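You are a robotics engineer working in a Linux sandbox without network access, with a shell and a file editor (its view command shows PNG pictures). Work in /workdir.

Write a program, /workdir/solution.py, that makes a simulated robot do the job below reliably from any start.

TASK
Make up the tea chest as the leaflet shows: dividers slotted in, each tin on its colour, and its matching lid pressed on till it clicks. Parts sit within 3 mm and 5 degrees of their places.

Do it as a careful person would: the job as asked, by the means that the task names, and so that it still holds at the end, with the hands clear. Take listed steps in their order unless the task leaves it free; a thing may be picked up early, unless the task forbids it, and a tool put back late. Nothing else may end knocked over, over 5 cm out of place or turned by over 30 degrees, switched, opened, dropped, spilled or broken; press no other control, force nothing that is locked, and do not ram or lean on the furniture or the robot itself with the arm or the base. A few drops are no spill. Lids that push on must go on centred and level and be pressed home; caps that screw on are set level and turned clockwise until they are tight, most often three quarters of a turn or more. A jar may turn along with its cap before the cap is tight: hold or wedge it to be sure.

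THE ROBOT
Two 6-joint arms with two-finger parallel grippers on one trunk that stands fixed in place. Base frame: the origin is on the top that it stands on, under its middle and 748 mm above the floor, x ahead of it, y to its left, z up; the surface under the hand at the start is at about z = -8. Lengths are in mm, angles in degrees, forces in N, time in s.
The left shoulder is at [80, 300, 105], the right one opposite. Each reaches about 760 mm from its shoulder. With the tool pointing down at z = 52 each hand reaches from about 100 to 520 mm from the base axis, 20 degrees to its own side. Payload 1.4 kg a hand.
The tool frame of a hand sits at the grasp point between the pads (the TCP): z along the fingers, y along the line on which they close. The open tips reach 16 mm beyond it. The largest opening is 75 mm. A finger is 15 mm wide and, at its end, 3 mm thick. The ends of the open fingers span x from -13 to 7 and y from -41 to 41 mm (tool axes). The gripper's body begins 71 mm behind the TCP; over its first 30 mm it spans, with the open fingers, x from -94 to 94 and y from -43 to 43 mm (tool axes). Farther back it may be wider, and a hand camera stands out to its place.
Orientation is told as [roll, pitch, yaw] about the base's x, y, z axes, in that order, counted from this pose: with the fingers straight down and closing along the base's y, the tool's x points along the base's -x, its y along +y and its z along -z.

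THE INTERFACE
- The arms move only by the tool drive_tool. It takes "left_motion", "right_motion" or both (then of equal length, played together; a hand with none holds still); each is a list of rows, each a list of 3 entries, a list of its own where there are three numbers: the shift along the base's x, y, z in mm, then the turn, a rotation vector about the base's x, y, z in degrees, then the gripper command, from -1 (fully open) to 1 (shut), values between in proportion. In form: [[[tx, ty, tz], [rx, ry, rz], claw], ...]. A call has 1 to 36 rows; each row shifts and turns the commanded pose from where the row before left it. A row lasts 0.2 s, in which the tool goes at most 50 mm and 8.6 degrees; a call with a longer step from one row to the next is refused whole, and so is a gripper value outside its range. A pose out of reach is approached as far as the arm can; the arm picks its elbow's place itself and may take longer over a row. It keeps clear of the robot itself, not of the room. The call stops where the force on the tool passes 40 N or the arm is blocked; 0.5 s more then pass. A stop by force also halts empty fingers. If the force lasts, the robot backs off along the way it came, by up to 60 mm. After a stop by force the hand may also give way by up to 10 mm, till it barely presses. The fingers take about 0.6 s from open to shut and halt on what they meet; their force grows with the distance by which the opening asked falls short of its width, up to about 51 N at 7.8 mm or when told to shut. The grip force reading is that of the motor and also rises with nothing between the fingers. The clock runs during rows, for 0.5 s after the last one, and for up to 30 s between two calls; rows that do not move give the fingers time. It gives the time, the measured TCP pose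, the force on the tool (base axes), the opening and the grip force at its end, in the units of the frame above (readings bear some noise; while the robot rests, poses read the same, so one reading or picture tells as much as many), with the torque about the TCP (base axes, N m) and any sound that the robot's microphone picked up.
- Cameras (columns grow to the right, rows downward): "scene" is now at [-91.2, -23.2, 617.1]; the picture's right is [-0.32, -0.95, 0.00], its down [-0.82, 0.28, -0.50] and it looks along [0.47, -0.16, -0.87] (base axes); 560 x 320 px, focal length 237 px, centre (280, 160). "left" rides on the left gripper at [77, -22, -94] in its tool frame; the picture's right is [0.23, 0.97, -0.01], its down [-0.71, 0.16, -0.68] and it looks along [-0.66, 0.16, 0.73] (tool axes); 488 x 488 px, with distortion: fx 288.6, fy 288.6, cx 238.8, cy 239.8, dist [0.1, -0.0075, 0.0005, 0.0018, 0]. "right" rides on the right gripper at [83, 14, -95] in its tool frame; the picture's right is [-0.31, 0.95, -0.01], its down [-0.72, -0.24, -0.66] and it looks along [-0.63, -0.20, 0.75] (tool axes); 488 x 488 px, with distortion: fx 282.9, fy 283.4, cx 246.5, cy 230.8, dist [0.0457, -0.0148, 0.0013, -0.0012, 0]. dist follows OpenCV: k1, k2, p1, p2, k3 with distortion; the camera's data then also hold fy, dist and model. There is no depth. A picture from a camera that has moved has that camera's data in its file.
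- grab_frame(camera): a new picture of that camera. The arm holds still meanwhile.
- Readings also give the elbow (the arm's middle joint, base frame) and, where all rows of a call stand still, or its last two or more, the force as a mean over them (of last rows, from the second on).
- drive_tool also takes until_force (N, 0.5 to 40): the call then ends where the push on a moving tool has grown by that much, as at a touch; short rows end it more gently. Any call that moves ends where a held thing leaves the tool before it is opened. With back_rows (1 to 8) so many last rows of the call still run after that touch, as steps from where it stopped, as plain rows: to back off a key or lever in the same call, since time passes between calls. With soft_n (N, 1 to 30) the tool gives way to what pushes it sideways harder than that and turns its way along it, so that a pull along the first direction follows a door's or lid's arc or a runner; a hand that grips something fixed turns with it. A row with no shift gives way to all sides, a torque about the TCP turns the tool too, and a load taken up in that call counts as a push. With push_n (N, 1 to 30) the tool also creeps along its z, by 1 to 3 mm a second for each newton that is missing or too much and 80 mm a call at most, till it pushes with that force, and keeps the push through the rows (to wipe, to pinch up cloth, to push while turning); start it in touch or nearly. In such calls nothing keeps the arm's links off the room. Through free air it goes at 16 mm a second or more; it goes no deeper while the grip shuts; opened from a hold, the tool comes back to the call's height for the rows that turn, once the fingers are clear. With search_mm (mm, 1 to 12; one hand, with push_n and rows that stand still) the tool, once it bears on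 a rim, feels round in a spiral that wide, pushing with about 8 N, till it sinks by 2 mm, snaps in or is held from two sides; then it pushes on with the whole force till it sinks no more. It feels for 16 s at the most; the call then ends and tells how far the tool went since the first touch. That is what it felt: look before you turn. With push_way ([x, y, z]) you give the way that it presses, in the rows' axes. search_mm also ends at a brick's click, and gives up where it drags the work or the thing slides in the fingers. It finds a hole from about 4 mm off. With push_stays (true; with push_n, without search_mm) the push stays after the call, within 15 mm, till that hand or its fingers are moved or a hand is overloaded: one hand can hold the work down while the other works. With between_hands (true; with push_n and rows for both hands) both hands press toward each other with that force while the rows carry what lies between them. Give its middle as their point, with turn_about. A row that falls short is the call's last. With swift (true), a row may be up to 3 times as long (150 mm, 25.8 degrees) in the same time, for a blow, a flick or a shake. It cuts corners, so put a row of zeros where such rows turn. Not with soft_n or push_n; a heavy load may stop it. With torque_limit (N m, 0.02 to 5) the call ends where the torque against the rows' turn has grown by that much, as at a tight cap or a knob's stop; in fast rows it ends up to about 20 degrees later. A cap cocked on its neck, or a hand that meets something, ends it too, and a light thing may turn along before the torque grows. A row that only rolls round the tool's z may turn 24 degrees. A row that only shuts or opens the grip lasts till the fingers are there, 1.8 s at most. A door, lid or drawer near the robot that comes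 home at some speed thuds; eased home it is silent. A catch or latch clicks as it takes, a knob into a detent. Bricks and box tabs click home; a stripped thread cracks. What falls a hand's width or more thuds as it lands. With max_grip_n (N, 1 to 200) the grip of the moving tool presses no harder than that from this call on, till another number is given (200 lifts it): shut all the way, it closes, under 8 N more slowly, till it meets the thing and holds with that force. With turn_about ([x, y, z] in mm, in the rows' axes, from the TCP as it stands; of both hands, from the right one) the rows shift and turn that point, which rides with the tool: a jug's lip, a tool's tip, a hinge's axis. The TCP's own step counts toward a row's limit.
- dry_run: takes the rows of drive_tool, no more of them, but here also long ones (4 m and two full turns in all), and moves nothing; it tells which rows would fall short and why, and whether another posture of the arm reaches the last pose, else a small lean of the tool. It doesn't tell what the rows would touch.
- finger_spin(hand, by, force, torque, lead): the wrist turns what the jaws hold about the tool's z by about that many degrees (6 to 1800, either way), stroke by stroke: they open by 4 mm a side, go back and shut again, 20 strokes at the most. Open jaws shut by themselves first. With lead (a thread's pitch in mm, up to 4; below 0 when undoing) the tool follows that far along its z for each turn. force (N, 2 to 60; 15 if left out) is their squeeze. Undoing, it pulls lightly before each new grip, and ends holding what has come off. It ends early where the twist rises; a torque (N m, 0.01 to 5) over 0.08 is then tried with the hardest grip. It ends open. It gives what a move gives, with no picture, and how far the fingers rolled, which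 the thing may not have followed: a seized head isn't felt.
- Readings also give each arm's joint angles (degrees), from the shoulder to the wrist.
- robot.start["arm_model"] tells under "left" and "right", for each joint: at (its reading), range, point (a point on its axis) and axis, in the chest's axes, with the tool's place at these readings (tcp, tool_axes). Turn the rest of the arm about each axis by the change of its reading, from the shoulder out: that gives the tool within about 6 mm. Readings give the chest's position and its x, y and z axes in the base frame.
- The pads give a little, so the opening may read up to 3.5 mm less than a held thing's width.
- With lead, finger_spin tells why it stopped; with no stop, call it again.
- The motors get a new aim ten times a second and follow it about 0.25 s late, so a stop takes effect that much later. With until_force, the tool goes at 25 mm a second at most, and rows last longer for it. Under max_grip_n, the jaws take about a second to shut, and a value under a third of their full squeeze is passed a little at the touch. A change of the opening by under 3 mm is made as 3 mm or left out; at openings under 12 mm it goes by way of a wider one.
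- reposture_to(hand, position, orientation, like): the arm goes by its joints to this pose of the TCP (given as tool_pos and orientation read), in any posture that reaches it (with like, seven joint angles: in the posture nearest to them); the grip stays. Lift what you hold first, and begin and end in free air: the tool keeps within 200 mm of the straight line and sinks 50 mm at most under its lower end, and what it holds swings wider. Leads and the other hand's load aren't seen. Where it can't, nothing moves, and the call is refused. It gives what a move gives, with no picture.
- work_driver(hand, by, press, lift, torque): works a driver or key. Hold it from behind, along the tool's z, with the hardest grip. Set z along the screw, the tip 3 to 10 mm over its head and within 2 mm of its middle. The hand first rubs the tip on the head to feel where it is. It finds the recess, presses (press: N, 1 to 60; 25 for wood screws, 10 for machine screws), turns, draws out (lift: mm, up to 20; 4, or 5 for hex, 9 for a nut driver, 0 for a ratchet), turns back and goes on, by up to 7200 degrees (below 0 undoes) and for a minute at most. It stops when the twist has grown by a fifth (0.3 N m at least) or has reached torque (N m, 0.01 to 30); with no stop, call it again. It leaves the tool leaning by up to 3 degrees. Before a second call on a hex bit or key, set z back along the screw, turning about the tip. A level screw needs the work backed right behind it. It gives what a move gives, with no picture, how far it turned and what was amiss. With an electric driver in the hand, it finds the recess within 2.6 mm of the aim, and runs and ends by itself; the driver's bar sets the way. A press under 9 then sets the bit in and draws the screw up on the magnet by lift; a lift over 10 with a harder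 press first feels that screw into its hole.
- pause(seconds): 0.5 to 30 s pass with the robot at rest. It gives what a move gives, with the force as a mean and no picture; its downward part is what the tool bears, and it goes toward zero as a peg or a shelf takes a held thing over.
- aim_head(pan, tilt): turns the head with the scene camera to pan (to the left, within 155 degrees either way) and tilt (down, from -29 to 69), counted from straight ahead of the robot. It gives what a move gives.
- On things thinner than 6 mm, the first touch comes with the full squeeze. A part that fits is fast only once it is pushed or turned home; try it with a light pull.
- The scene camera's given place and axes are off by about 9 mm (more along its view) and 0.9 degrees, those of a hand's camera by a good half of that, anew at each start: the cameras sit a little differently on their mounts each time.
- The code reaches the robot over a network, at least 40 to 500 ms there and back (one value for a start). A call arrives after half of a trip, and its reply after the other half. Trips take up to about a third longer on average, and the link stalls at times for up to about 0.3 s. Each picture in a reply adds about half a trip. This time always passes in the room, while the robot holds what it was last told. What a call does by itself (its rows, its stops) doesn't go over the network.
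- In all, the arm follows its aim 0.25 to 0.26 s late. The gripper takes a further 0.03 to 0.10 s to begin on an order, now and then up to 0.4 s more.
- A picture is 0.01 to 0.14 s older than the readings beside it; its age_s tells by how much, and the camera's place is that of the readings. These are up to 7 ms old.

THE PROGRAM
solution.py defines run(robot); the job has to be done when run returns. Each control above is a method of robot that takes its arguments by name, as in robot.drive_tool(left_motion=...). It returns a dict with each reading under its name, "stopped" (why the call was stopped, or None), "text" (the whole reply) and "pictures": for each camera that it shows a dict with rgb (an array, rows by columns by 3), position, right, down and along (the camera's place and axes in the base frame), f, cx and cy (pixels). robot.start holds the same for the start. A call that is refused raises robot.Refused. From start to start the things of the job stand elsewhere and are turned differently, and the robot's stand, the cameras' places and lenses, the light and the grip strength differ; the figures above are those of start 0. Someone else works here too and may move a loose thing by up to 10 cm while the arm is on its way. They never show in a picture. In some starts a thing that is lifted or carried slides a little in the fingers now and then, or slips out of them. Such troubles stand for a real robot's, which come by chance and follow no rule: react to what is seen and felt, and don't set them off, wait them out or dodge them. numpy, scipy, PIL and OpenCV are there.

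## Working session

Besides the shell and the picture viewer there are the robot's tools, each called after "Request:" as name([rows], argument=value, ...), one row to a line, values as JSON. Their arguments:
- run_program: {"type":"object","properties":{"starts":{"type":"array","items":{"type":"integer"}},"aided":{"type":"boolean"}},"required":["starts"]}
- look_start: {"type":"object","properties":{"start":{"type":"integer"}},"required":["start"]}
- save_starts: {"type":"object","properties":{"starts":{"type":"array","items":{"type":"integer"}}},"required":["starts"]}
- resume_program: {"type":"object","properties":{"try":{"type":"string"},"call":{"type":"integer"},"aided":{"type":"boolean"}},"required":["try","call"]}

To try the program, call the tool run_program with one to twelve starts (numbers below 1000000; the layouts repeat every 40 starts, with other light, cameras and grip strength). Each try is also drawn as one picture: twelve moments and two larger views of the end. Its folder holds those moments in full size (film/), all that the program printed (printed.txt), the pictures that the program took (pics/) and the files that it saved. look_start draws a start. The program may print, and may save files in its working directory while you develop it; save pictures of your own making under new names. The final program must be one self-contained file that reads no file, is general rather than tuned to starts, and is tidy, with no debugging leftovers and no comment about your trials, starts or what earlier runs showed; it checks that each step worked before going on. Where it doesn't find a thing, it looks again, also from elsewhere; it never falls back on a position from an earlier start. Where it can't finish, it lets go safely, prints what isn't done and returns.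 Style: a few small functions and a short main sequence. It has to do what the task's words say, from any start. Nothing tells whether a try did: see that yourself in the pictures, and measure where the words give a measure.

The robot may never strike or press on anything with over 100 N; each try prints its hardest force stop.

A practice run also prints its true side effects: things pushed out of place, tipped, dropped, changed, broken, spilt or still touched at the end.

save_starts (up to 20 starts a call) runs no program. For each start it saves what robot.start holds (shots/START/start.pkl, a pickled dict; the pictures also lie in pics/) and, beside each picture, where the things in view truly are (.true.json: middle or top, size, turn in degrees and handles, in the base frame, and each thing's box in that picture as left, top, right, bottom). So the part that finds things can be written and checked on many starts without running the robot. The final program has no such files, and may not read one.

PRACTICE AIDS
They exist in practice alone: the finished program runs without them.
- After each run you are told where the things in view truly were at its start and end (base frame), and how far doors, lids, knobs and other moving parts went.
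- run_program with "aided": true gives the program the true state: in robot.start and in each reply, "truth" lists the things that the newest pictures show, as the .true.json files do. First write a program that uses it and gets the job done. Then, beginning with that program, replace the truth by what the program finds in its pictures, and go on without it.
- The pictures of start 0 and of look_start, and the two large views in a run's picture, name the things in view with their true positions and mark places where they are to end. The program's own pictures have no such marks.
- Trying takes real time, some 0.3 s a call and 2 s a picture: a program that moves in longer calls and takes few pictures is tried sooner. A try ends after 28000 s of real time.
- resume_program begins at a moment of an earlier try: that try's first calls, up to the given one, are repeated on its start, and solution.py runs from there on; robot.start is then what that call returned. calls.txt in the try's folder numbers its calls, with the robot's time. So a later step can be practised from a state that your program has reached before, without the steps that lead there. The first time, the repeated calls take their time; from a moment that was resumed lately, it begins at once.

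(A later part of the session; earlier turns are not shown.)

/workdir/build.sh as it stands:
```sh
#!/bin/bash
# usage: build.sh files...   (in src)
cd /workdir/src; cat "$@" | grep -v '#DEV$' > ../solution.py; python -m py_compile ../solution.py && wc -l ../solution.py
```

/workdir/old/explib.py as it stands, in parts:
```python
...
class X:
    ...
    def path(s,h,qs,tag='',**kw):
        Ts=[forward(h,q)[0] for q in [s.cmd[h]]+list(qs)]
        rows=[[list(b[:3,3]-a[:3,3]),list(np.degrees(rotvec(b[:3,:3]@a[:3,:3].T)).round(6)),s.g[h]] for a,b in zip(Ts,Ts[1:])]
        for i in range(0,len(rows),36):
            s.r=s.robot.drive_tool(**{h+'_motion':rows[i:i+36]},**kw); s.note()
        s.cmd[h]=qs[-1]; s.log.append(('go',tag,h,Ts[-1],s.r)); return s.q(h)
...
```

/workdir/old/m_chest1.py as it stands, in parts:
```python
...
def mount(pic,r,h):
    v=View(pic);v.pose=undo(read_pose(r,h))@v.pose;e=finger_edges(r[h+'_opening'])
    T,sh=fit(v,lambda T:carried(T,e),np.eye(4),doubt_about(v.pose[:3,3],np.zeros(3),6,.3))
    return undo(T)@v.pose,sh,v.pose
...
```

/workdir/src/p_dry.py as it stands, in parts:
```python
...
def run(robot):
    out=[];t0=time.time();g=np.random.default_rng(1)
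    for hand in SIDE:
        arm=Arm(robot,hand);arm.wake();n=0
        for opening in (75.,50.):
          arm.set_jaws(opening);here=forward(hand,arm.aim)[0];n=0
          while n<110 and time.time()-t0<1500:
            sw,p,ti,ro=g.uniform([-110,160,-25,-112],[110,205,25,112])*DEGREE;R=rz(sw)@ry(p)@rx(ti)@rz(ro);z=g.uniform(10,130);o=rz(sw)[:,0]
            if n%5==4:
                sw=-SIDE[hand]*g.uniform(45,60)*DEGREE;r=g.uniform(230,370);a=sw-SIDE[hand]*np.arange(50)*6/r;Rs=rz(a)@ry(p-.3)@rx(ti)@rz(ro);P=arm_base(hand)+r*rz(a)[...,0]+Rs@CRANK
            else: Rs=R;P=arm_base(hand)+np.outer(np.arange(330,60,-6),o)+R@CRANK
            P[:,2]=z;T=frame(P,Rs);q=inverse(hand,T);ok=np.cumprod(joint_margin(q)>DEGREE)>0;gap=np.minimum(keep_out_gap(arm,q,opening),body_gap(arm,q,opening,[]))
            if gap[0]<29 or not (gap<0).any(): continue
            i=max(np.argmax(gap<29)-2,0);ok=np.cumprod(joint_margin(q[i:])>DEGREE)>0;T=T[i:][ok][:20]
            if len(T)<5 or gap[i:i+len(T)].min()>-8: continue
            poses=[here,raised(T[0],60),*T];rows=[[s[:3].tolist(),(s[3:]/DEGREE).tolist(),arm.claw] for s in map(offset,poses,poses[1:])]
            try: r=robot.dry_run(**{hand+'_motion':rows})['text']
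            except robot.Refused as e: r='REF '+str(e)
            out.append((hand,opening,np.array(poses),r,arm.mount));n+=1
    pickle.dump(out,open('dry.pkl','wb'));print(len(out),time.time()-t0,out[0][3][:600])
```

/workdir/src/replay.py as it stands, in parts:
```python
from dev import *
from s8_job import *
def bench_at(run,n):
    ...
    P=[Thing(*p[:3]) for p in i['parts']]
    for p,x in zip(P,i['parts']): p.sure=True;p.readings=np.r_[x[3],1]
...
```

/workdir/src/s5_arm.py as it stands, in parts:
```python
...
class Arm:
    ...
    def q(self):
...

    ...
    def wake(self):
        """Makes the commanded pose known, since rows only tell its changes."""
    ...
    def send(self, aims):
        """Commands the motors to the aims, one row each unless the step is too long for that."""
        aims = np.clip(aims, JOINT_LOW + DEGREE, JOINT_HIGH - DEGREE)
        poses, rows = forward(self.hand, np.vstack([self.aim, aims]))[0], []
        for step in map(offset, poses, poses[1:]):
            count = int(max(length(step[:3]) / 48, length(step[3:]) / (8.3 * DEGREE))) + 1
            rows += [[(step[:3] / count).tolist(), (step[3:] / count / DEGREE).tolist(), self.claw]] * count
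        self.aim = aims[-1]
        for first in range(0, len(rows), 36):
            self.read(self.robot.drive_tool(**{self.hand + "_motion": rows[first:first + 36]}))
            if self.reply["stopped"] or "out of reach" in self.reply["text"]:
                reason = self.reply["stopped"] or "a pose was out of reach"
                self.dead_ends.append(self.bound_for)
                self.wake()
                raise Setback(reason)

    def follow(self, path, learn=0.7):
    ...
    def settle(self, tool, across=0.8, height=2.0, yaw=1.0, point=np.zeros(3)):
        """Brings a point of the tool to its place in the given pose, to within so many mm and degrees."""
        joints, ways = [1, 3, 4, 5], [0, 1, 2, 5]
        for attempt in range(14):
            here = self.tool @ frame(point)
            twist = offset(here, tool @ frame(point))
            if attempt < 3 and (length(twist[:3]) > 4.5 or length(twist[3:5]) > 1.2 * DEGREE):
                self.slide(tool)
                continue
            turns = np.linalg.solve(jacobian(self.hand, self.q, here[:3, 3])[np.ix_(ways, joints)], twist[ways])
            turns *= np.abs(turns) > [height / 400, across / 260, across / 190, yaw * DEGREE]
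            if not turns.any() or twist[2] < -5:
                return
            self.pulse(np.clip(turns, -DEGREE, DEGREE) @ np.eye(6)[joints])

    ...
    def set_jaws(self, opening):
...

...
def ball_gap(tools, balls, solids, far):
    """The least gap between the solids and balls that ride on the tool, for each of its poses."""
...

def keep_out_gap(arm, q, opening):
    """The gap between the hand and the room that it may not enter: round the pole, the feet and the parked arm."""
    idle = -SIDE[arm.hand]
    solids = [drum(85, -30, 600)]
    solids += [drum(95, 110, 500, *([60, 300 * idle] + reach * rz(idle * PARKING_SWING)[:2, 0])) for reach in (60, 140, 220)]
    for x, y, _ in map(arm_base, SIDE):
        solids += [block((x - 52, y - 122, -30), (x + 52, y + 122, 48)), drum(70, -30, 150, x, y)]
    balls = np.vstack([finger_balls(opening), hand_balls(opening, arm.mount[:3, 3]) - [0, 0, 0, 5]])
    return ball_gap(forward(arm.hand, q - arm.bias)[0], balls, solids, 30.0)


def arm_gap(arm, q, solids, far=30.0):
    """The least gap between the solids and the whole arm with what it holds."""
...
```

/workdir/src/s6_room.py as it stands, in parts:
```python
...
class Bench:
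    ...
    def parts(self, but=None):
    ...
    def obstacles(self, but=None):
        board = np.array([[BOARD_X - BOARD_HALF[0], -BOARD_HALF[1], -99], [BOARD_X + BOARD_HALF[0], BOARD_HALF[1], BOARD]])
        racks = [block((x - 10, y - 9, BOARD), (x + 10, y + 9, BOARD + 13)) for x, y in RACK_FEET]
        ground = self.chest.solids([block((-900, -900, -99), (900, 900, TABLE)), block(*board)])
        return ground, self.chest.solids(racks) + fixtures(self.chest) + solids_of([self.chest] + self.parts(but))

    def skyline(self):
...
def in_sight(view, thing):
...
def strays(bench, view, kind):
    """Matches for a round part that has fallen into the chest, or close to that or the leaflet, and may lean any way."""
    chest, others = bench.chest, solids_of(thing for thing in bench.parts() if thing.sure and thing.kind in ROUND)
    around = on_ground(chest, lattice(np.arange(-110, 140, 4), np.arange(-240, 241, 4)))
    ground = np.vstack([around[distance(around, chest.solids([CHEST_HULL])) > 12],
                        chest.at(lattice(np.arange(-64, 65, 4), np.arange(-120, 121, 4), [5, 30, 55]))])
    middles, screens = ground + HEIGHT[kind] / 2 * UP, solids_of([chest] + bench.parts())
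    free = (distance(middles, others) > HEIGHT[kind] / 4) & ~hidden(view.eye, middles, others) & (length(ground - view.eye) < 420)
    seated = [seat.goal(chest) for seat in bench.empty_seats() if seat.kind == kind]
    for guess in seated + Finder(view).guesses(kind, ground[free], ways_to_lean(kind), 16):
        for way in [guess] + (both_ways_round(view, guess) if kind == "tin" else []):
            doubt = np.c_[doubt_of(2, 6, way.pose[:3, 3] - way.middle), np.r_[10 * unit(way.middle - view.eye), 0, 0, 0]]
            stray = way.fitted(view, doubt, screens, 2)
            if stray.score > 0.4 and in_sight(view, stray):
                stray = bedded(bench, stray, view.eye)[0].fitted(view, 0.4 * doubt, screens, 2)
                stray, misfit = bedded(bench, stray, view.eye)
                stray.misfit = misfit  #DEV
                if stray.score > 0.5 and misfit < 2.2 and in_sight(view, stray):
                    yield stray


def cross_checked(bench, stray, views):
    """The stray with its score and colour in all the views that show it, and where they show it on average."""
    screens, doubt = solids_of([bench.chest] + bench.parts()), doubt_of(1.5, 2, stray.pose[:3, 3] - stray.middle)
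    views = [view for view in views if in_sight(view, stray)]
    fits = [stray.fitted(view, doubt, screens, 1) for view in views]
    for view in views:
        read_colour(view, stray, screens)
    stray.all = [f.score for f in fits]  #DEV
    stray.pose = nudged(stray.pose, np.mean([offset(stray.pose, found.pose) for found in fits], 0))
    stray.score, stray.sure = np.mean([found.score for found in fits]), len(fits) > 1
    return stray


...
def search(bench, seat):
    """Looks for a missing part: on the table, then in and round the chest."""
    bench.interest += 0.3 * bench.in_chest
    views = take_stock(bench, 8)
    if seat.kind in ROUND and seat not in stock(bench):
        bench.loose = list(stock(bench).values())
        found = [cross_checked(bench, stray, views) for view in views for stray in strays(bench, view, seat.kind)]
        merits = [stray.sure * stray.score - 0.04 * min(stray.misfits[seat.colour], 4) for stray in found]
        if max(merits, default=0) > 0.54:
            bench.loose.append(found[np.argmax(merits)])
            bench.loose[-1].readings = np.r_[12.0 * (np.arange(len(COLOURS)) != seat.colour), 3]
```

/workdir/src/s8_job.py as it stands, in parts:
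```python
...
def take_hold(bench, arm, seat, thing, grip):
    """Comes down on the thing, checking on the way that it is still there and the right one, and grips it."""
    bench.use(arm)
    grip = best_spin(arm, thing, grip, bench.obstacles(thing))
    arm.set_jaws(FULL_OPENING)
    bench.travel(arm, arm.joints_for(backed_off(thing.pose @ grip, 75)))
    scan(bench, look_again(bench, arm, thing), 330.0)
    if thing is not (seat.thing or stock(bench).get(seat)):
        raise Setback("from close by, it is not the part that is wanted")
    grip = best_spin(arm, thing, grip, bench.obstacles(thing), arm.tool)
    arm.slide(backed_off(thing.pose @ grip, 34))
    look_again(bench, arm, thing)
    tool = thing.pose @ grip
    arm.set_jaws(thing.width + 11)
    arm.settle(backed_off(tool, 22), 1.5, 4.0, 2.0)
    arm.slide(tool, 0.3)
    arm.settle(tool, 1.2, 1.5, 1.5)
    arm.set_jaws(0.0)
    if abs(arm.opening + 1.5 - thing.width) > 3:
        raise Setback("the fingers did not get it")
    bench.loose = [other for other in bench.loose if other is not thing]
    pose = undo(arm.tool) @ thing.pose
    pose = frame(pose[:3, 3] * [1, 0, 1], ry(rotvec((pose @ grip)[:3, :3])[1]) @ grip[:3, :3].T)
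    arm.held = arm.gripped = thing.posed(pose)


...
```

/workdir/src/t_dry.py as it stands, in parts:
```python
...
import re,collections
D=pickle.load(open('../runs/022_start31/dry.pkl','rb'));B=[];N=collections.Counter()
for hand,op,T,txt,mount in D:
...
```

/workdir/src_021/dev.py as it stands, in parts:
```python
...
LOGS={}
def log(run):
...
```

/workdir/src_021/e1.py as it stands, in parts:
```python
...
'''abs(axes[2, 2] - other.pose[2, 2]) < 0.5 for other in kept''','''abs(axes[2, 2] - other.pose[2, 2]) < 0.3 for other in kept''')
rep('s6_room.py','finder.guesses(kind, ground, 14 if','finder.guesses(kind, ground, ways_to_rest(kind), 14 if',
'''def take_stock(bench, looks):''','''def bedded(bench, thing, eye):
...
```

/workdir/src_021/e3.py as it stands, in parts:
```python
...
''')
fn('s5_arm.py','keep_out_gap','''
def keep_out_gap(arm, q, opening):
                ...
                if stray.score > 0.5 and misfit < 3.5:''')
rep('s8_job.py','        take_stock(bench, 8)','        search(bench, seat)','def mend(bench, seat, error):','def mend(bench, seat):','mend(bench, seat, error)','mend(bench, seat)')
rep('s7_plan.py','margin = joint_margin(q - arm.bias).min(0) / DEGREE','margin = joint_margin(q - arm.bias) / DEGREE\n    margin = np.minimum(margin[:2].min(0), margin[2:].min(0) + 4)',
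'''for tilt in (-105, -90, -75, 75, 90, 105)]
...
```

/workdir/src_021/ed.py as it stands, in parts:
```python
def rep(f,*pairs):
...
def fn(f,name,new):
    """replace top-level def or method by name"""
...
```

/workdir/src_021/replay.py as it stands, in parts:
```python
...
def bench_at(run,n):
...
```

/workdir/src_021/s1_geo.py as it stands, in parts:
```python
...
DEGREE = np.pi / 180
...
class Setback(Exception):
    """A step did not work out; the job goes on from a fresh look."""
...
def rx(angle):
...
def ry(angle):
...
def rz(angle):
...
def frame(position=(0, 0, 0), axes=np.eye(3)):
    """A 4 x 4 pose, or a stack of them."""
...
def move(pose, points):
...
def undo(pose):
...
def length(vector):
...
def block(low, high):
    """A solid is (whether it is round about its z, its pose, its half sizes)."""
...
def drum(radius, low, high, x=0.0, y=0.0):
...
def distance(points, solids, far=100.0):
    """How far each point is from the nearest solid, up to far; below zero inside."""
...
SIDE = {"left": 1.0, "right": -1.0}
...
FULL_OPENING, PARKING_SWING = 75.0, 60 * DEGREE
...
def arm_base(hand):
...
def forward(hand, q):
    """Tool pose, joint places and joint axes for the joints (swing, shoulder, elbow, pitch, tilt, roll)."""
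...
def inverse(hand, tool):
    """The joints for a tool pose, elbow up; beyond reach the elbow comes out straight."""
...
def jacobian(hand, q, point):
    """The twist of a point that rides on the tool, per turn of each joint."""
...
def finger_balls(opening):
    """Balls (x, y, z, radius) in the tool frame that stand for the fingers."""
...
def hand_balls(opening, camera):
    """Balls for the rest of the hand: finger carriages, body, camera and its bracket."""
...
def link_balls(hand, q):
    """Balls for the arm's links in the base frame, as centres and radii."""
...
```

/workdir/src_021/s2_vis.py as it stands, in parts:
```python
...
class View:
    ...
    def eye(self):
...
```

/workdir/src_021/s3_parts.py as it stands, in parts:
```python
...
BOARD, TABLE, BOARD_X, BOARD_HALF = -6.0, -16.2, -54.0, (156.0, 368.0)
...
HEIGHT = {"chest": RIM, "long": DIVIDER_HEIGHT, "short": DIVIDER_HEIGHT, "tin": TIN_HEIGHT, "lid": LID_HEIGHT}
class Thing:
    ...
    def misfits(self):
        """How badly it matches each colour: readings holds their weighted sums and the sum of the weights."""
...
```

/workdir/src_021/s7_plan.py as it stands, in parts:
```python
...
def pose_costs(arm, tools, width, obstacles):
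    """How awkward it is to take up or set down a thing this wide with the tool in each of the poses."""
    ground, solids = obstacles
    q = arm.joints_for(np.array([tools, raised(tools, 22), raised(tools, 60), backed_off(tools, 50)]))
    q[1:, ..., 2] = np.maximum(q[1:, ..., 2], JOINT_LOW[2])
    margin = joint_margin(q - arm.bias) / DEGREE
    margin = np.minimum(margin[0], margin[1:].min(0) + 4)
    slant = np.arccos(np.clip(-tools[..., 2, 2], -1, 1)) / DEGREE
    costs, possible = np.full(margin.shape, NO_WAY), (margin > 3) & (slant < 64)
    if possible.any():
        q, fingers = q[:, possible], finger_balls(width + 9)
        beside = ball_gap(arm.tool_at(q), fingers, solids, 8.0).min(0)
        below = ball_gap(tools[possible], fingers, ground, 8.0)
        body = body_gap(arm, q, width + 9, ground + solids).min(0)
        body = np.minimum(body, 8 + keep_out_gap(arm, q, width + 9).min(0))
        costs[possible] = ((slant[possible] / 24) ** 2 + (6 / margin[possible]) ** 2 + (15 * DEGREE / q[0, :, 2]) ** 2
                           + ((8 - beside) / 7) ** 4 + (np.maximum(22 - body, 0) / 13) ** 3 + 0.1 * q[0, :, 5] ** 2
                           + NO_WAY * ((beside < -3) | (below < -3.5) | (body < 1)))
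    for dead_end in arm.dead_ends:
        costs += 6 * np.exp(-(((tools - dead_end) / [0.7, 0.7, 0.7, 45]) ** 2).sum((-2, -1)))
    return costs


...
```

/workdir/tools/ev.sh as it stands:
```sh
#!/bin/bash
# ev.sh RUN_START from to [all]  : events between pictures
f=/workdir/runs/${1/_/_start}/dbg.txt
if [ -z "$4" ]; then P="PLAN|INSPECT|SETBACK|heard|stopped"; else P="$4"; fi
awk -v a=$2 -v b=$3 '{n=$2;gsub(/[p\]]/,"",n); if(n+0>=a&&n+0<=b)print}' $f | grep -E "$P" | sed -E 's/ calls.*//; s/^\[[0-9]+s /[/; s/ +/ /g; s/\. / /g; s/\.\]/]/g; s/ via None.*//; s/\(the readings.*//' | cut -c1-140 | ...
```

```bash
cd /workdir/src; export OMP_NUM_THREADS=1; sed -i 's/n<110/n<650/; s/default_rng(1)/default_rng(2)/; s/z=g.uniform(10,130)/z=g.uniform(0,120)/; s/\[-110,160,-25,-112\],\[110,205,25,112\]/[-110,160,-35,-112],[110,215,35,112]/; s/T=T\[i:\]\[ok\]\[:20\]/T=T[i:][ok][:26]/; s/raised(T\[0\],60)/raised(T[0],10)/' p_dry.py; ../build.sh s[1-9]_*.py p_dry.py; python -c "
import sys;sys.path.insert(0,'/workdir');import solution"; python - <<'E'
from t_dry import *
for b in [b for b in B if b[2] is not None and b[5]][::3]: print(b[0][0],b[1],(b[3]/DEGREE).round(),b[2][:3,3].round(),move(b[2],[-44,0,-86]).round(),forward(b[0],b[3])[1][4].round())
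E
```

```text
1882 ../solution.py
l 75.0 [-94.  -5. 119.  58. -13.  62.] [119.  59.  35.] [ 62.  52. 113.] [ 45.  63. 191.]
l 75.0 [-93.  -3. 109.  72. -11.  94.] [122.  34.  72.] [ 63.  43. 148.] [ 47.  48. 226.]
l 75.0 [-90.   9.  93.  65.  -3.  23.] [ 89. -24.  70.] [ 67. -44. 162.] [ 63. -26. 240.]
l 75.0 [-81.  -1. 122.  33.   9.  96.] [131. -32.  15.] [94.  6. 96.] [101.  40. 169.]
l 50.0 [-78.  -3. 106.  62.  17.  -9.] [60. 22. 82.] [ 96.   9. 171.] [115.  34. 245.]
l 50.0 [ -84.   17.  105.   23.    1. -105.] [  64. -156.   28.] [102. -94.  92.] [ 99. -50. 159.]
l 50.0 [-86.  -5. 123.  27.   1.  29.] [100. -21.  28.] [ 80.  -6. 121.] [ 78.  40. 187.]
r 75.0 [ 89.   5. 100.  44. -15. -40.] [54. 82. 77.] [ 48.  65. 172.] [ 67.  25. 239.]
r 75.0 [ 90.   5.  97.  64.   4. -17.] [86.  6. 72.] [ 67.  27. 165.] [ 62.   8. 242.]
r 75.0 [  87.    8.  110.   53.    6. -101.] [136.  23.  18.] [83.  4. 97.] [ 75.  -9. 176.]
r 50.0 [ 87.  25.  85.  71.  -5. -44.] [94. 30. 13.] [ 72.  65. 101.] [ 79.  66. 181.]
r 50.0 [ 92.   7. 106.  64.  19. -82.] [146.  -8.  51.] [ 77.  -8. 118.] [ 50. -13. 194.]
r 50.0 [ 73.  -6. 130.  24. -22.   2.] [ 82. -10.  10.] [113. -24. 101.] [131. -71. 163.]
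```

Request:
run_program(starts=[32], aided=true)

```text
start 32: the program ran to its end; ended at 655 s after 2608 calls; force stops 0; side effects: none; picture: runs/023_start32/film.png
truly, at the start (base frame, mm): long divider middle [269.0, 120.0, 20.0], turned -91.0 degrees; short divider middle [207.0, 243.0, 20.0], turned 94.0 degrees; short divider middle [215.0, 105.0, 20.0], turned 94.0 degrees; short divider middle [224.0, -32.0, 20.0], turned -86.0 degrees; black tea tin middle [267.0, 265.0, 30.0], turned -50.0 degrees; yellow tea tin middle [236.0, 505.0, 19.0], turned 114.0 degrees; blue tea tin middle [159.0, 306.0, 30.0], turned 81.0 degrees; red tea tin middle [372.0, 514.0, 19.0], turned 94.0 degrees; orange tea tin middle [253.0, 390.0, 30.0], turned 124.0 degrees; green tea tin middle [127.0, 492.0, 19.0], turned 64.0 degrees; white tea tin middle [396.0, 288.0, 30.0], turned -127.0 degrees; purple tea tin middle [455.0, 480.0, 30.0], turned -100.0 degrees; black tin lid middle [297.0, -293.0, -3.0], turned -138.0 degrees; yellow tin lid middle [226.0, -224.0, 7.0], turned 148.0 degrees; blue tin lid middle [307.0, -50.0, 7.0], turned -53.0 degrees; red tin lid middle [507.0, -155.0, 5.0], turned 47.0 degrees
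truly, at the end (base frame, mm): long divider middle [269.0, 120.0, 20.0], turned -91.0 degrees; short divider middle [207.0, 243.0, 20.0], turned 94.0 degrees; short divider middle [215.0, 105.0, 20.0], turned 94.0 degrees; short divider middle [224.0, -32.0, 20.0], turned -86.0 degrees; black tea tin middle [267.0, 265.0, 30.0], turned -50.0 degrees; yellow tea tin middle [236.0, 505.0, 19.0], turned 114.0 degrees; blue tea tin middle [159.0, 306.0, 30.0], turned 81.0 degrees; red tea tin middle [372.0, 514.0, 19.0], turned 94.0 degrees; orange tea tin middle [253.0, 390.0, 30.0], turned 124.0 degrees; green tea tin middle [127.0, 492.0, 19.0], turned 64.0 degrees; white tea tin middle [396.0, 288.0, 30.0], turned -127.0 degrees; purple tea tin middle [455.0, 480.0, 30.0], turned -100.0 degrees; black tin lid middle [297.0, -293.0, -3.0], turned -138.0 degrees; yellow tin lid middle [226.0, -224.0, 7.0], turned 148.0 degrees; blue tin lid middle [307.0, -50.0, 7.0], turned -53.0 degrees; red tin lid middle [507.0, -155.0, 5.0], turned 47.0 degrees
2600 708.9429619312286 every row is in reach
```

```bash
cd /workdir/src; export OMP_NUM_THREADS=1; sed -i "s#^D=pickle.load(open('../runs/022_start31/dry.pkl','rb'))#D=sum((pickle.load(open(f,'rb')) for f in glob.glob('../runs/02[23]_*/dry.pkl')),[])#" t_dry.py; cat > t_dry2.py <<'E'
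from t_dry import *
import sys
X=[b for b in B if b[2] is not None and not b[5]]
T=np.array([frame(-arm_base(b[0])*[1,1,0])@b[2] for b in X]);op=np.array([b[1] for b in X]);sw=np.array([b[3][0] for b in X]);nb=len(T)
F=[(frame(-arm_base(b[0])*[1,1,0])@b[6][-1],b[1],inverse(b[0],b[6][-1])[0]) for b in B if b[2] is None]
T=np.r_[T,[f[0] for f in F]];op=np.r_[op,[f[1] for f in F]];sw=np.r_[sw,[f[2] for f in F]];RS=rz(sw)
g=np.random.default_rng(int(sys.argv[1]))
H0=np.array([[0,3,5,10],[-15,8,-20,22],[-35,14,-55,35],[-44,30,-86,40],[-44,0,-125,40],[-10,25,-80,25],[-75,25,-80,25]],float);fin=np.array([1,1,1,0,0,0,0])
B0=np.array([[0,0,10,50],[0,40,10,50],[0,80,10,50],[0,0,60,55],[0,20,40,50],[10,15,105,45],[0,10,80,45]],float);rot=np.array([0,0,0,0,0,1,1])>0
p0=np.r_[H0.ravel(),B0.ravel()]
def gap(p,soft,jac=False):
    H=p[:H0.size].reshape(-1,4);Bo=p[H0.size:].reshape(-1,4);S=np.array([[1,1,1],[1,-1,1]])
    h=(H[None,:,:3]+(op[:,None]/2*fin)[...,None]*[0,1,0])[:,:,None]*S;h=np.einsum('nij,nksj->nksi',T[:,:3,:3],h)+T[:,None,None,:3,3]
    RR=np.where(rot[None,:,None,None],RS[:,None],np.eye(3));b=np.einsum('nkij,ksj->nksi',RR,Bo[:,None,:3]*S)
    v=h[:,:,:,None,None]-b[:,None,None];L=length(v);d=L-H[:,3][:,None,None,None]-Bo[:,3][:,None];m=d.min((1,2,3,4));w=np.exp(-(d-m[:,None,None,None,None])/soft);s=w.sum((1,2,3,4));w/=s[:,None,None,None,None];r=(w*d).sum((1,2,3,4))
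    if not jac: return r,w
    u=v/L[...,None]*w[...,None];jh=(np.einsum('nksi,nij->nksj',u.sum((3,4)),T[:,:3,:3])*S).sum(2);jb=-(np.einsum('nksi,nkij->nksj',u.sum((1,2)),RR)*S).sum(2)
    return r,np.c_[np.concatenate([jh,-w.sum((2,3,4))[...,None]],2).reshape(len(T),-1),np.concatenate([jb,-w.sum((1,2,4))[...,None]],2).reshape(len(T),-1)]
free=np.arange(len(T))>=nb;p=p0+g.normal(size=len(p0))*5
for soft in(6,3,1.5,.3):
    res=lambda p:np.r_[(lambda r:r*~(free&(r>0)))(gap(p,soft)[0]),(p-p0)/25];J=lambda p:np.r_[(lambda r,j:j*~(free&(r>0))[:,None])(*gap(p,soft,1)),np.eye(len(p))/25]
    p=least_squares(res,p,J,loss='soft_l1',f_scale=2,max_nfev=40).x
r,w=gap(p,.05);print(nb,np.percentile(r[:nb],[0,1,5,50,95,99,100]));print(np.c_[p.reshape(-1,4),np.r_[w[:nb].sum((0,2,3,4)),w[:nb].sum((0,1,2,4))]].round().astype(int).tolist())
E
(python t_dry2.py 1; python t_dry2.py 3) & (python t_dry2.py 2; python t_dry2.py 4); wait
```

```text
2228 [-23.99 -13.95  -7.76  -0.05   8.11  17.01  33.82]
[[-3, -4, -4, 7, 506], [-7, 7, -58, 12, 665], [-64, -5, -63, 25, 328], [-40, 8, -61, 33, 92], [-43, 0, -144, 21, 21], [94, -28, -83, -4, 527], [-84, 27, -65, 16, 90], [-13, 0, 44, 65, 61], [-16, 47, 5, 45, 2], [-1, 87, 47, 36, 287], [49, 20, 88, 23, 353], [22, 76, 48, 32, 375], [27, 16, 140, 29, 296], [50, 8, 111, 26, 854]]
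2228 [-24.01 -12.92  -7.43  -0.02   8.01  16.05  31.58]
[[-3, -4, -3, 7, 491], [-8, 5, -56, 14, 715], [-71, 6, -61, 14, 311], [-38, 8, -63, 33, 117], [-44, 0, -151, 22, 20], [93, 27, -87, -2, 526], [-103, 56, -70, -11, 48], [-12, 0, 48, 64, 74], [-1, 87, 46, 36, 282], [23, 76, 47, 31, 344], [56, -17, 88, 19, 366], [43, 46, 91, 17, 210], [27, 17, 144, 26, 267], [54, 12, 116, 21, 684]]
2228 [-27.39 -14.82  -7.73  -0.04  10.99  21.5   33.37]
[[0, -3, -3, 6, 518], [-7, 7, -59, 14, 742], [-67, 2, -64, 19, 331], [-24, 19, -23, 11, 53], [-43, 0, -152, 22, 21], [99, 30, -77, -9, 474], [-83, 29, -66, 15, 89], [26, 0, 7, 27, 6], [-1, 84, 47, 37, 296], [21, 76, 49, 32, 401], [45, 18, 93, 28, 435], [23, 21, 58, 32, 80], [32, 2, 112, 43, 1010], [-26, -3, 101, 33, 0]]
2228 [-20.44 -14.91  -7.31  -0.07   8.75  17.55  31.21]
[[-4, -5, 2, 5, 405], [-7, 7, -62, 11, 646], [-64, -7, -64, 26, 401], [5, 36, -28, -5, 167], [-43, 0, -143, 20, 23], [90, 28, -84, -4, 514], [-82, 31, -66, 11, 72], [-8, -18, -72, 88, 4], [20, 89, 51, 27, 278], [-6, 91, 43, 34, 168], [50, 20, 83, 21, 255], [30, 67, 49, 27, 213], [31, -15, 142, 27, 299], [47, 7, 108, 31, 1009]]
```

```bash
cd /workdir/src; export OMP_NUM_THREADS=1; cat > t_dry3.py <<'E'
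from t_dry import *
import sys
X=[b for b in B if b[2] is not None and not b[5]][::2]
T=np.array([frame(-arm_base(b[0])*[1,1,0])@b[2] for b in X]);Q=np.array([b[3] for b in X]);RS=rz(Q[:,0]);RU=RS@ry(Q[:,1])
mode=int(sys.argv[1])
BL=np.array([np.vstack([finger_balls(o),hand_balls(o,b[4])]) for b in X for o in [[b[1],0,75][mode]]]);nf=len(finger_balls(0));grp=np.r_[[0]*nf,[1]*8,[2]*9,[3]*3,4,5,5]
C=np.einsum('nij,nkj->nki',T[:,:3,:3],BL[...,:3])+T[:,None,:3,3];CS=np.einsum('nki,nij->nkj',C,RS);CU=np.einsum('nki,nij->nkj',CS-[20,0,105],ry(Q[:,1]))
p0=np.array([0,-5,-5,-5,-5,  45,115,25, 52,60, 55,50,110, 40,40,40,30, 10.])
def gap(p):
    r=BL[...,3]+np.r_[0,p[:5]][grp]+p[17]
    return np.array([distance(C,[block((-50,-p[6],-30),(p[5],p[6],p[7]))]),distance(C,[drum(p[8],-30,p[9])]),distance(CS,[block((-40,-p[11],50),(p[10],p[11],p[12]))]),distance(CU,[(True,frame(axes=rx(np.pi/2)),np.array([p[13],p[13],p[14]]))]),distance(CU,[block((-20,-p[16],0),(p[15]-15,p[16],260))])])-r
p=least_squares(lambda p:np.r_[gap(p).min((0,2)),(p-p0)/15],p0,loss='soft_l1',f_scale=2,max_nfev=25,diff_step=None).x
G=gap(p);print(mode,np.percentile(G.min((0,2)),[0,1,5,50,95,99,100]),p.round(1),np.bincount(G.min(2).argmin(0)),np.bincount(grp[G.min(0).argmin(1)]))
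E
python t_dry3.py 0 & python t_dry3.py 1; wait
```

```text
1 [-26.96 -20.24 -12.65  -0.1   12.46  15.84  23.46] [  6.8 -15.  -24.6 -17.9  -7.2  81.2 163.3  81.3  90.6  60.   90.6  82.6 169.6  98.   49.5  88.7  62.9 -29.8] [257   1  92 711  53] [391 379 105   2 223  14]
0 [-14.91 -10.41  -6.66  -0.03   6.97  10.92  16.69] [  3.   -6.8  -5.4  -2.1   3.5  61.3 130.6  78.5  52.   60.   73.2  58.6 145.5  72.   35.8  66.7  41.4 -24.2] [267   0 136 646  65] [492 323  12   5 272  10]
```

```bash
cd /workdir/src; export OMP_NUM_THREADS=1; python - <<'E'
from replay import *
run='021_start31';L=log(run);k=[j for j,l in enumerate(L) if l[0]=='look' and l[1]==87][0];b,v=bench_at(run,88);a=b.busy
for l in [l for l in L[k:k+40] if l[0]=='send'][:10]:
    print(*[(q[1:4]/DEGREE).round(1) for q in l[3][-2:]],'got',(l[4][1:4]/DEGREE).round(1),forward('left',l[4])[0][:3,3].round(),l[6])
E
../tools/ev.sh 021_31 86 88 . | cut -c1-100
```

```text
[-27.4 118.6  93.8] [-25.8 117.6  94.6] got [-26.3 116.3  95.4] [138. 359. 107.] [0.2, -1.7, -0.4]
[-25.8 117.6  94.6] [-25.8 117.6  94.6] got [-26.2 116.3  95.5] [138. 358. 107.] [-0.4, -0.9, -1.4]
[-24.2 121.5  90.9] [-25.7 120.4  91.8] got [-25.  119.2  92.7] [137. 358.  93.] [0.1, 1.9, -1.0]
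[-21.6 119.7  93.8] [-24.2 119.7  92.5] got [-24.  119.1  93.1] [136. 357.  92.] [-0.7, 1.5, -3.4]
[-27.1 121.8  90.7] [-25.8 120.5  91.7] got [-27.  119.6  92.1] [138. 359.  93.] [-1.3, -1.0, -1.8]
[-23.4 120.3  93.7] [-26.1 120.3  92.2] got [-26.8 119.6  92.2] [138. 358.  93.] [-1.5, 1.7, -1.8]
[-22.5 120.2  94. ] [-25.9 120.2  92.2] got [-27.5 119.6  92.2] [137. 359.  94.] [0.9, 0.1, -0.8]
[-22.4 120.3  94.5] [-26.6 120.3  92.2] got [-29.1 119.6  92. ] [138. 360.  96.] [-0.7, -0.1, -0.9]
[-24.  120.3  95.4] [-28.2 120.3  92.2] got [-27.7 119.6  93.2] [135. 355.  95.] [-1.5, -2.8, -2.7]
[-27.7 119.6  93.2] [-27.7 119.6  93.2] got [-27.7 119.6  93.3] [135. 355.  95.] [-1.2, -1.9, -2.6]
[p86] fit chest 0.79 [-1.7 0.2 0.4 -0.1 0 0.1]
[p86] fit tin 0.78 [-0.4 0 -0.8 0 0 0 ]
[p86] fit tin 0.79 [-1.4 0.6 -0.3 0.5 0.7 0 ]
[p86] INSPECT red tin [-0.92 0.45 -0 ] ln0.0 s0.78 
[p86] PLAN blue tin blue tin [129 359 38] ln1 s0.76 left tilt -7 x 0
[p86] set_jaws 75.0 [0 0 0 0 0 0] open 74.2
[p87] fit tin 0.59 [-2 0.1 2 -0.2 -0 0.2]
[p87] fit tin 0.68 [-1.9 -0.2 3.8 0.2 0 -0 ]
[p87] scan left 15 15 + [] - []
[p88] fit tin 0.69 [-0.1 0.4 0.3 0.1 0 -0.1]
[p88] fit tin 0.69 [-0 0.4 0.5 0.2 0 -0 ]
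[p88] set_jaws 53.2 [-0.1 -0.2 0 -0.2 0.1 0.1] open 52.4
[p88] call 329 drive_tool ["left hand out of reach, approached as far as the arm can: row 1 (row 1: 
[p88] SETBACK a pose was out of reach
[p88] set_jaws 62.4 [-0.1 0 -0 -0 -0 0.1] open 61.3
[p88] PLAN blue tin blue tin [127 359 42] ln1 s0.76 left tilt -7 x 0
[p88] set_jaws 75.0 [ 0.1 -0.2 0.1 0.1 -0.1 -0.1] open 74.2
```

```bash
cd /workdir/src; export OMP_NUM_THREADS=1; cat > t_dry4.py <<'E'
from t_dry import *
X=[b for b in B if b[2] is not None and not b[5]]
T=np.array([frame(-arm_base(b[0])*[1,1,0])@b[2] for b in X]);Q=np.array([b[3] for b in X]);RS=rz(Q[:,0])
balls=lambda b:np.vstack([finger_balls(b[1]),hand_balls(b[1],b[4])])
BL=np.array([balls(b) for b in X]);C=np.einsum('nij,nkj->nki',T[:,:3,:3],BL[...,:3])+T[:,None,:3,3];CS=np.einsum('nki,nij->nkj',C,RS)
p0=np.array([40,108,50, 65,35,150, 45.])
def gap(p): return np.array([distance(C,[block((-50,-p[1],-30),(p[0],p[1],p[2]))]),distance(CS,[block((-40,-p[4],50),(p[3],p[4],p[5]))]),distance(CS,[drum(p[6],-30,p[5])])])-BL[...,3]
p=least_squares(lambda p:np.r_[gap(p).min((0,2)),(p-p0)/15],p0,loss='soft_l1',f_scale=4,max_nfev=25).x
G=gap(p);print(np.percentile(G.min((0,2)),[0,1,5,50,95,99,100]),p.round(1),np.bincount(G.min(2).argmin(0)))
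X=[b for b in B if b[2] is not None and b[5]];R=[]
for b in X:
    c=balls(b);P=move(b[2],c[:,:3]);l,r=link_balls(b[0],b[3]);feet=[block((10,y-p[1],-30),(60+p[0],y+p[1],p[2])) for y in(300,-300)]
    R.append([(distance(P,feet)-c[:,3]).min(),(length(P[:,:2]-[-8,0])-c[:,3]).min(),(length(l[:,:2]-[-8,0])-r).min(),(distance(P,[drum(52,-30,25)])-c[:,3]).min()])
R=np.array(R);print(len(R),(R[:,0]<15).sum());R=R[R[:,0]>15];print(np.percentile(R,[0,5,50,95,100],axis=0).T,np.percentile(R[:,1:3].min(1),[0,5,50,95,100]))
E
python t_dry4.py; for r in 018_14 018_20; do ../tools/ev.sh $r 0 999 "PLAN|robot's body" | grep -B1 "call" | cut -c1-100; done
```

```text
[-23.15 -14.42  -9.9    0.02  11.6   24.41  33.99] [ 36.9 105.3  59.5  64.9  15.6 133.7  52.2] [ 607 1410  211]
457 2
[[ 16.68  54.88  67.    67.    67.  ]
 [ -9.18   5.    30.61  57.83  72.05]
 [-28.58  -8.37  45.7  105.95 142.19]
 [-19.99   4.56  31.52  67.    67.  ]] [-28.58  -8.4   25.    54.8   72.05]
[p148] PLAN blue lid blue lid [ 143 -206 11] ln14 s0.84 m1.3 right tilt -7 x 0 via blue lid [287 -2 
[p149] call 640 drive_tool ["right hand out of reach, approached as far as the arm can: row 8 (row 8
[p93] PLAN yellow tin yellow tin [262 241 42] ln1 s0.87 left tilt 27 x 0
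[p95] call 397 drive_tool ["left hand out of reach, approached as far as the arm can: row 2 (row 2: 
```

```bash
cd /workdir/src; export OMP_NUM_THREADS=1; cat > t_dry5.py <<'E'
from t_dry import *
X=[b for b in B if b[2] is not None and b[5]]
balls=lambda b:np.vstack([finger_balls(b[1]),hand_balls(b[1],b[4])])
C=np.array([np.r_[move(b[2],balls(b)[:,:3]),link_balls(b[0],b[3])[0]] for b in X]);R=np.r_[balls(X[0])[:,3],link_balls(X[0][0],X[0][3])[1]];lk=np.arange(len(R))>=len(balls(X[0]))
p0=np.array([0,25,55,25,0.,37,105,60])
def gap(p): return np.array([distance(C,[drum(p[1],-30,600,p[0])],200),distance(C,[drum(p[2],-30,p[3])],200),distance(C,[block((10,y-p[6],-30),(60+p[5],y+p[6],p[7])) for y in(300,-300)],200)])-R-lk*p[4]
p=least_squares(lambda p:np.r_[gap(p).min((0,2)),(p-p0)/15],p0,loss='soft_l1',f_scale=4,max_nfev=45).x
G=gap(p);print(np.percentile(G.min((0,2)),[0,1,5,25,50,75,95,99,100]),p.round(1),np.bincount(G.min(2).argmin(0)),lk[G.min(0).argmin(1)].sum())
for k in np.argsort(-G.min((0,2)))[:40:8]: print(X[k][0],(X[k][3]/DEGREE).round(),X[k][2][:3,3].round(),move(X[k][2],X[k][4]).round(),G[:,k].min(1))
E
python t_dry5.py
```

```text
[-0.12  0.    0.    0.    0.    0.    0.    0.    0.  ] [ 36.6 -28.9  29.8  25.  -14.1  37.  105.   74.1] [  3   1 453] 454
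right [  81.   -5.  106.   80.  -32. -105.] [ 50. -42.  82.] [168. -60. 116.] [21.12 47.78  0.  ]
right [79. 15. 97. 81. -3. 28.] [ 75. -67.  43.] [ 16. -96. 148.] [36.82 29.51  0.  ]
right [  88.    3.  104.   49.   -7. -105.] [98. 84. 77.] [190.  48. 151.] [16.95 68.6   0.  ]
right [ 97.   0.  96.  75.  14. -94.] [103.  18. 118.] [165.  -7. 223.] [  3.68 104.27   0.  ]
right [ 75.  16. 109.  18.  -3.  48.] [126. 116.   5.] [37. 48. 58.] [57.37 25.54  0.  ]
```

```bash
cd /workdir/src; export OMP_NUM_THREADS=1; sed -i 's/link_balls(b\[0\],b\[3\])\[0\]/link_balls(b[0],b[3])[0][7:]/; s/link_balls(X\[0\]\[0\],X\[0\]\[3\])\[1\]/link_balls(X[0][0],X[0][3])[1][7:]/' t_dry5.py; python t_dry5.py
```

```text
[-24.88 -21.48 -13.43  -3.83  -0.4    3.65  13.76  22.9   31.65] [ 34.5  -6.1  52.9  58.7 -25.2  33.4 110.8 149.4] [242 206   9] 20
right [ 77.   9. 102.  38. -10.  56.] [ 88. 100.  67.] [  9.  39. 141.] [31.65 58.33 48.29]
right [ 78.   2. 107.  36.  18.  54.] [158.  71.  68.] [ 45.  34. 103.] [ 21.28  24.69 101.52]
left [-86.   5. 104.  44.   1.  83.] [124. -84.  69.] [201. -18. 141.] [15.34 28.2  64.54]
left [-74.   2. 128.  16.  25. 105.] [128. -61.   9.] [231. -12.  57.] [34.24 13.54 95.08]
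right [ 79.   7. 103.  63.  22.  84.] [143.   3.  36.] [36. 31. 90.] [ 16.89  11.58 129.95]
```

```bash
cd /workdir/src; export OMP_NUM_THREADS=1; python - <<'E'
from ed import *
fn('s5_arm.py','keep_out_gap','''
def keep_out_gap(arm, q, opening):
    """The gap between the hand and the room that it may not enter: round the pole, the feet, its shoulder and the parked arm."""
    idle, tools = -SIDE[arm.hand], forward(arm.hand, q - arm.bias)[0]
    solids = [drum(42, -30, 600), drum(58, -30, 62)]
    solids += [drum(90, 110, 500, *([60, 300 * idle] + reach * rz(idle * PARKING_SWING)[:2, 0])) for reach in (60, 140, 220)]
    for x, y, _ in map(arm_base, SIDE):
        solids += [block((x - 50, y - 107, -30), (x + 38, y + 107, 60)), drum(53, -30, 135, x, y)]
    balls = np.vstack([finger_balls(opening), hand_balls(opening, arm.mount[:3, 3])])
    swung = undo(frame(arm_base(arm.hand), rz(q[..., 0]))) @ tools
    return np.minimum(ball_gap(tools, balls, solids, 30.0), ball_gap(swung, balls, [block((0, -16, -55), (65, 16, 30))], 30.0))
''')
rep('s5_arm.py','''            if self.reply["stopped"] or "out of reach" in self.reply["text"]:
                reason = self.reply["stopped"] or "a pose was out of reach"
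                self.dead_ends.append(self.bound_for)
                self.wake()
                raise Setback(reason)
''','''            stopped = self.reply["stopped"]
            if stopped or "out of reach" in self.reply["text"]:
                self.wake()
                if stopped or np.abs(self.motors - aims[-1]).max() > 4 * DEGREE:
                    raise self.balked(stopped or "a pose was out of reach")
                break

    def balked(self, reason):
        """A setback that makes the pose for which the arm was bound less likely to be chosen again."""
        self.dead_ends.append(self.bound_for)
        return Setback(reason)
''','''            turns = np.linalg.solve(jacobian(self.hand, self.q, here[:3, 3])[np.ix_(ways, joints)], twist[ways])
            turns *= np.abs(turns) > [height / 400, across / 260, across / 190, yaw * DEGREE]
''','''            levers = jacobian(self.hand, self.q, here[:3, 3])[np.ix_(ways, joints)]
            turns = np.linalg.solve(levers, twist[ways])
            turns *= np.abs(turns) > [height / abs(levers[2, 0]), across / 260, across / 190, yaw * DEGREE]
''')
rep('s7_plan.py','8 + keep_out_gap','5 + keep_out_gap','[0.7, 0.7, 0.7, 45]','[0.45, 0.45, 0.45, 45]')
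rep('s6_room.py','''        ground = self.chest.solids([block((-900, -900, -99), (900, 900, TABLE)), block(*board)])
        return ground, self.chest.solids(racks) + fixtures''','''        ground = self.chest.solids([block((-900, -900, -99), (900, 900, TABLE)), block(*board)])
        brink = block(*board + [[-3, -3, 0], [3, 3, -5]])
        return ground, self.chest.solids(racks + [brink]) + fixtures''',
'''                if stray.score > 0.5 and misfit < 2.2 and in_sight(view, stray):
''','''                if stray.score > 0.5 and misfit < 2.2 and in_sight(view, stray) and distance(stray.middle, others) > HEIGHT[kind] / 4:
''')
rep('s8_job.py','''    arm.set_jaws(0.0)
    if abs(arm.opening + 1.5 - thing.width) > 3:
        raise Setback("the fingers did not get it")''','''    if (arm.tool - tool)[2, 3] > 4.5:
        raise arm.balked("the fingers did not get down beside it")
    arm.set_jaws(0.0)
    if abs(arm.opening + 1.5 - thing.width) > 3:
        raise arm.balked("the fingers did not get it")''')
E
grep -n "SHAPES\[.*lid\|def lid_shape" -A1 s3_parts.py | head; timeout 560 python t_plan.py
```

```text
54:def lid_shape():
55-    return [drum(LID_RADIUS, 0, LID_HEIGHT)], np.vstack([ring(z * UP, LID_RADIUS, 72) for z in (0, LID_HEIGHT)])
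2; tinL r462 c1 via side 2s
4; tinL r191 c4  2s
5; tinL r113 c3 via side 2s
7; tinL r513 c1 via side 1s
9; tinL r275 c0 via side 2s; tinL r193 c0 via side 2s; tinL r183 c1 via side 1s
12; tinL r455 c1 via side 1s
18; tinL r342 c0 via side 2s
19; tin r685 c7  1s; tin r628 c4  1s
21; tinL r243 c0 via side 2s; NO lid [ 714. -493.] r682
23; tinL r506 c3 via side 2s
24; tinL r458 c0 via side 2s
25; tinL r556 c4  1s
30; tinL r600 c3 via side 2s; tinL r247 c0 via side 2s; tinL r619 c6  1s
```

```bash
cd /workdir/src; export OMP_NUM_THREADS=1; python - <<'E'
from ed import *
rep('s6_room.py','''                if stray.score > 0.5 and misfit < 2.2 and in_sight(view, stray) and distance(stray.middle, others) > HEIGHT[kind] / 4:
''','''                known = any(other.kind == kind and distance(stray.middle, other.solids()) < 3 for other in bench.parts())
                if stray.score > 0.5 and misfit < 2.2 and in_sight(view, stray) and not known:
''','''[stray.sure * stray.score - 0.04 * min(stray.misfits[seat.colour], 4) for stray in found]''','''[stray.score - 0.04 * min(stray.misfits[seat.colour], 5) for stray in found]''',
'''    stray.score, stray.sure = np.mean([found.score for found in fits]), len(fits) > 1
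''','''    stray.score, stray.sure = np.mean([found.score for found in fits]) - 0.15 * (len(fits) < 2), True
''')
E
python - <<'E'
from replay import *
import re
S=[]
for d in sorted(glob.glob('../runs/01[78]_start*')+glob.glob('../runs/021_start*')):
    run=d.split('/')[-1];L=log(run);LK={l[1]:l[3] for l in L if l[0]=='look'};last={};o=[]
    if '018' in run: S+=[l[5] for l in L if l[0]=='fit' and l[2]=='chest' and l[1]>16]
    for l in L:
        if l[0]!='truth': continue
        for t in l[1]:
            c=np.array(t['centre']);p=last.get(t['name']);last[t['name']]=(l[2],c,t['tilt'])
            if p and 12<length(c-p[1])<130 and abs(c[2]-p[1][2])<4 and abs(p[2]-t['tilt'])<10:
                near=min(length(LK[k]['tool'][:3,3]-p[1]) for k in range(p[0],l[2]+1) if k in LK)
                if near>55: o.append(f"{t['name']} p{p[0]}-{l[2]} d{length(c-p[1]):.0f} near{near:.0f} t{t['tilt']}")
    if o: print(run,o[:3])
    LOGS.clear()
print(np.percentile(S,[0,.1,1,5,50]))
E
```

```text
017_start0 ['short divider p2-5 d128 near221 t0', 'short divider p6-6 d128 near200 t0', 'short divider p7-7 d128 near259 t0']
017_start1 ['short divider p44-45 d56 near83 t0', 'short divider p45-45 d56 near80 t0', 'short divider p46-46 d56 near206 t0']
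017_start2 ['short divider p3-3 d129 near238 t0', 'short divider p4-6 d129 near169 t0', 'short divider p7-7 d129 near269 t0']
017_start3 ['short divider p76-77 d57 near84 t0', 'short divider p77-77 d57 near74 t0', 'short divider p78-78 d57 near223 t0']Traceback (most recent call last):
  File "<stdin>", line 10, in <module>
KeyError: 'tilt'
```

```bash
cd /workdir/src; export OMP_NUM_THREADS=1; python - <<'E'
from replay import *
S=[];names=set()
for d in sorted(glob.glob('../runs/01[78]_start*')+glob.glob('../runs/021_start*')):
    run=d.split('/')[-1];L=log(run);LK={l[1]:l[3] for l in L if l[0]=='look'};last={};o=[]
    if '018' in run: S+=[l[5] for l in L if l[0]=='fit' and l[2]=='chest' and l[1]>16]
    for l in L:
        if l[0]!='truth': continue
        for t in l[1]:
            names.add(t['name'].split()[-1])
            if t['name'].startswith('short'): continue
            c=np.array(t['centre']);p=last.get(t['name']);last[t['name']]=(l[2],c,t.get('tilt',0))
            if p and 12<length(c-p[1])<130 and abs(c[2]-p[1][2])<4 and abs(p[2]-t.get('tilt',0))<10:
                near=min(length(LK[k]['tool'][:3,3]-p[1]) for k in range(p[0],l[2]+1) if k in LK)
                if near>55: o.append(f"{t['name']} p{p[0]}-{l[2]} d{length(c-p[1]):.0f} near{near:.0f} t{t.get('tilt')}")
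    if o: print(run,o[:3])
    LOGS.clear()
print(np.percentile(S,[0,.1,1,5,50]),names)
E
```

```text
017_start0 ['long divider p366-367 d26 near102 t2', 'yellow tea tin p365-367 d20 near119 t0', 'blue tea tin p366-367 d30 near67 t0']
017_start5 ['yellow tea tin p85-86 d93 near63 t0']
017_start6 ['white tea tin p1-4 d100 near192 t0']
018_start10 ['yellow tea tin p142-143 d73 near69 t0']
018_start12 ['green tea tin p59-96 d76 near143 t0']
021_start21 ['black tin lid p318-449 d33 near112 t0']
021_start29 ['black tea tin p243-244 d53 near55 t90']
021_start30 ['long divider p402-403 d38 near98 t0', 'yellow tea tin p401-403 d39 near99 t0', 'blue tea tin p402-403 d35 near118 t0']
[0.47 0.49 0.56 0.63 0.75] {'divider', 'dial', 'board', 'lid', 'chest', 't-shirt', 'tin', 'iron', 'leaflet'}
```

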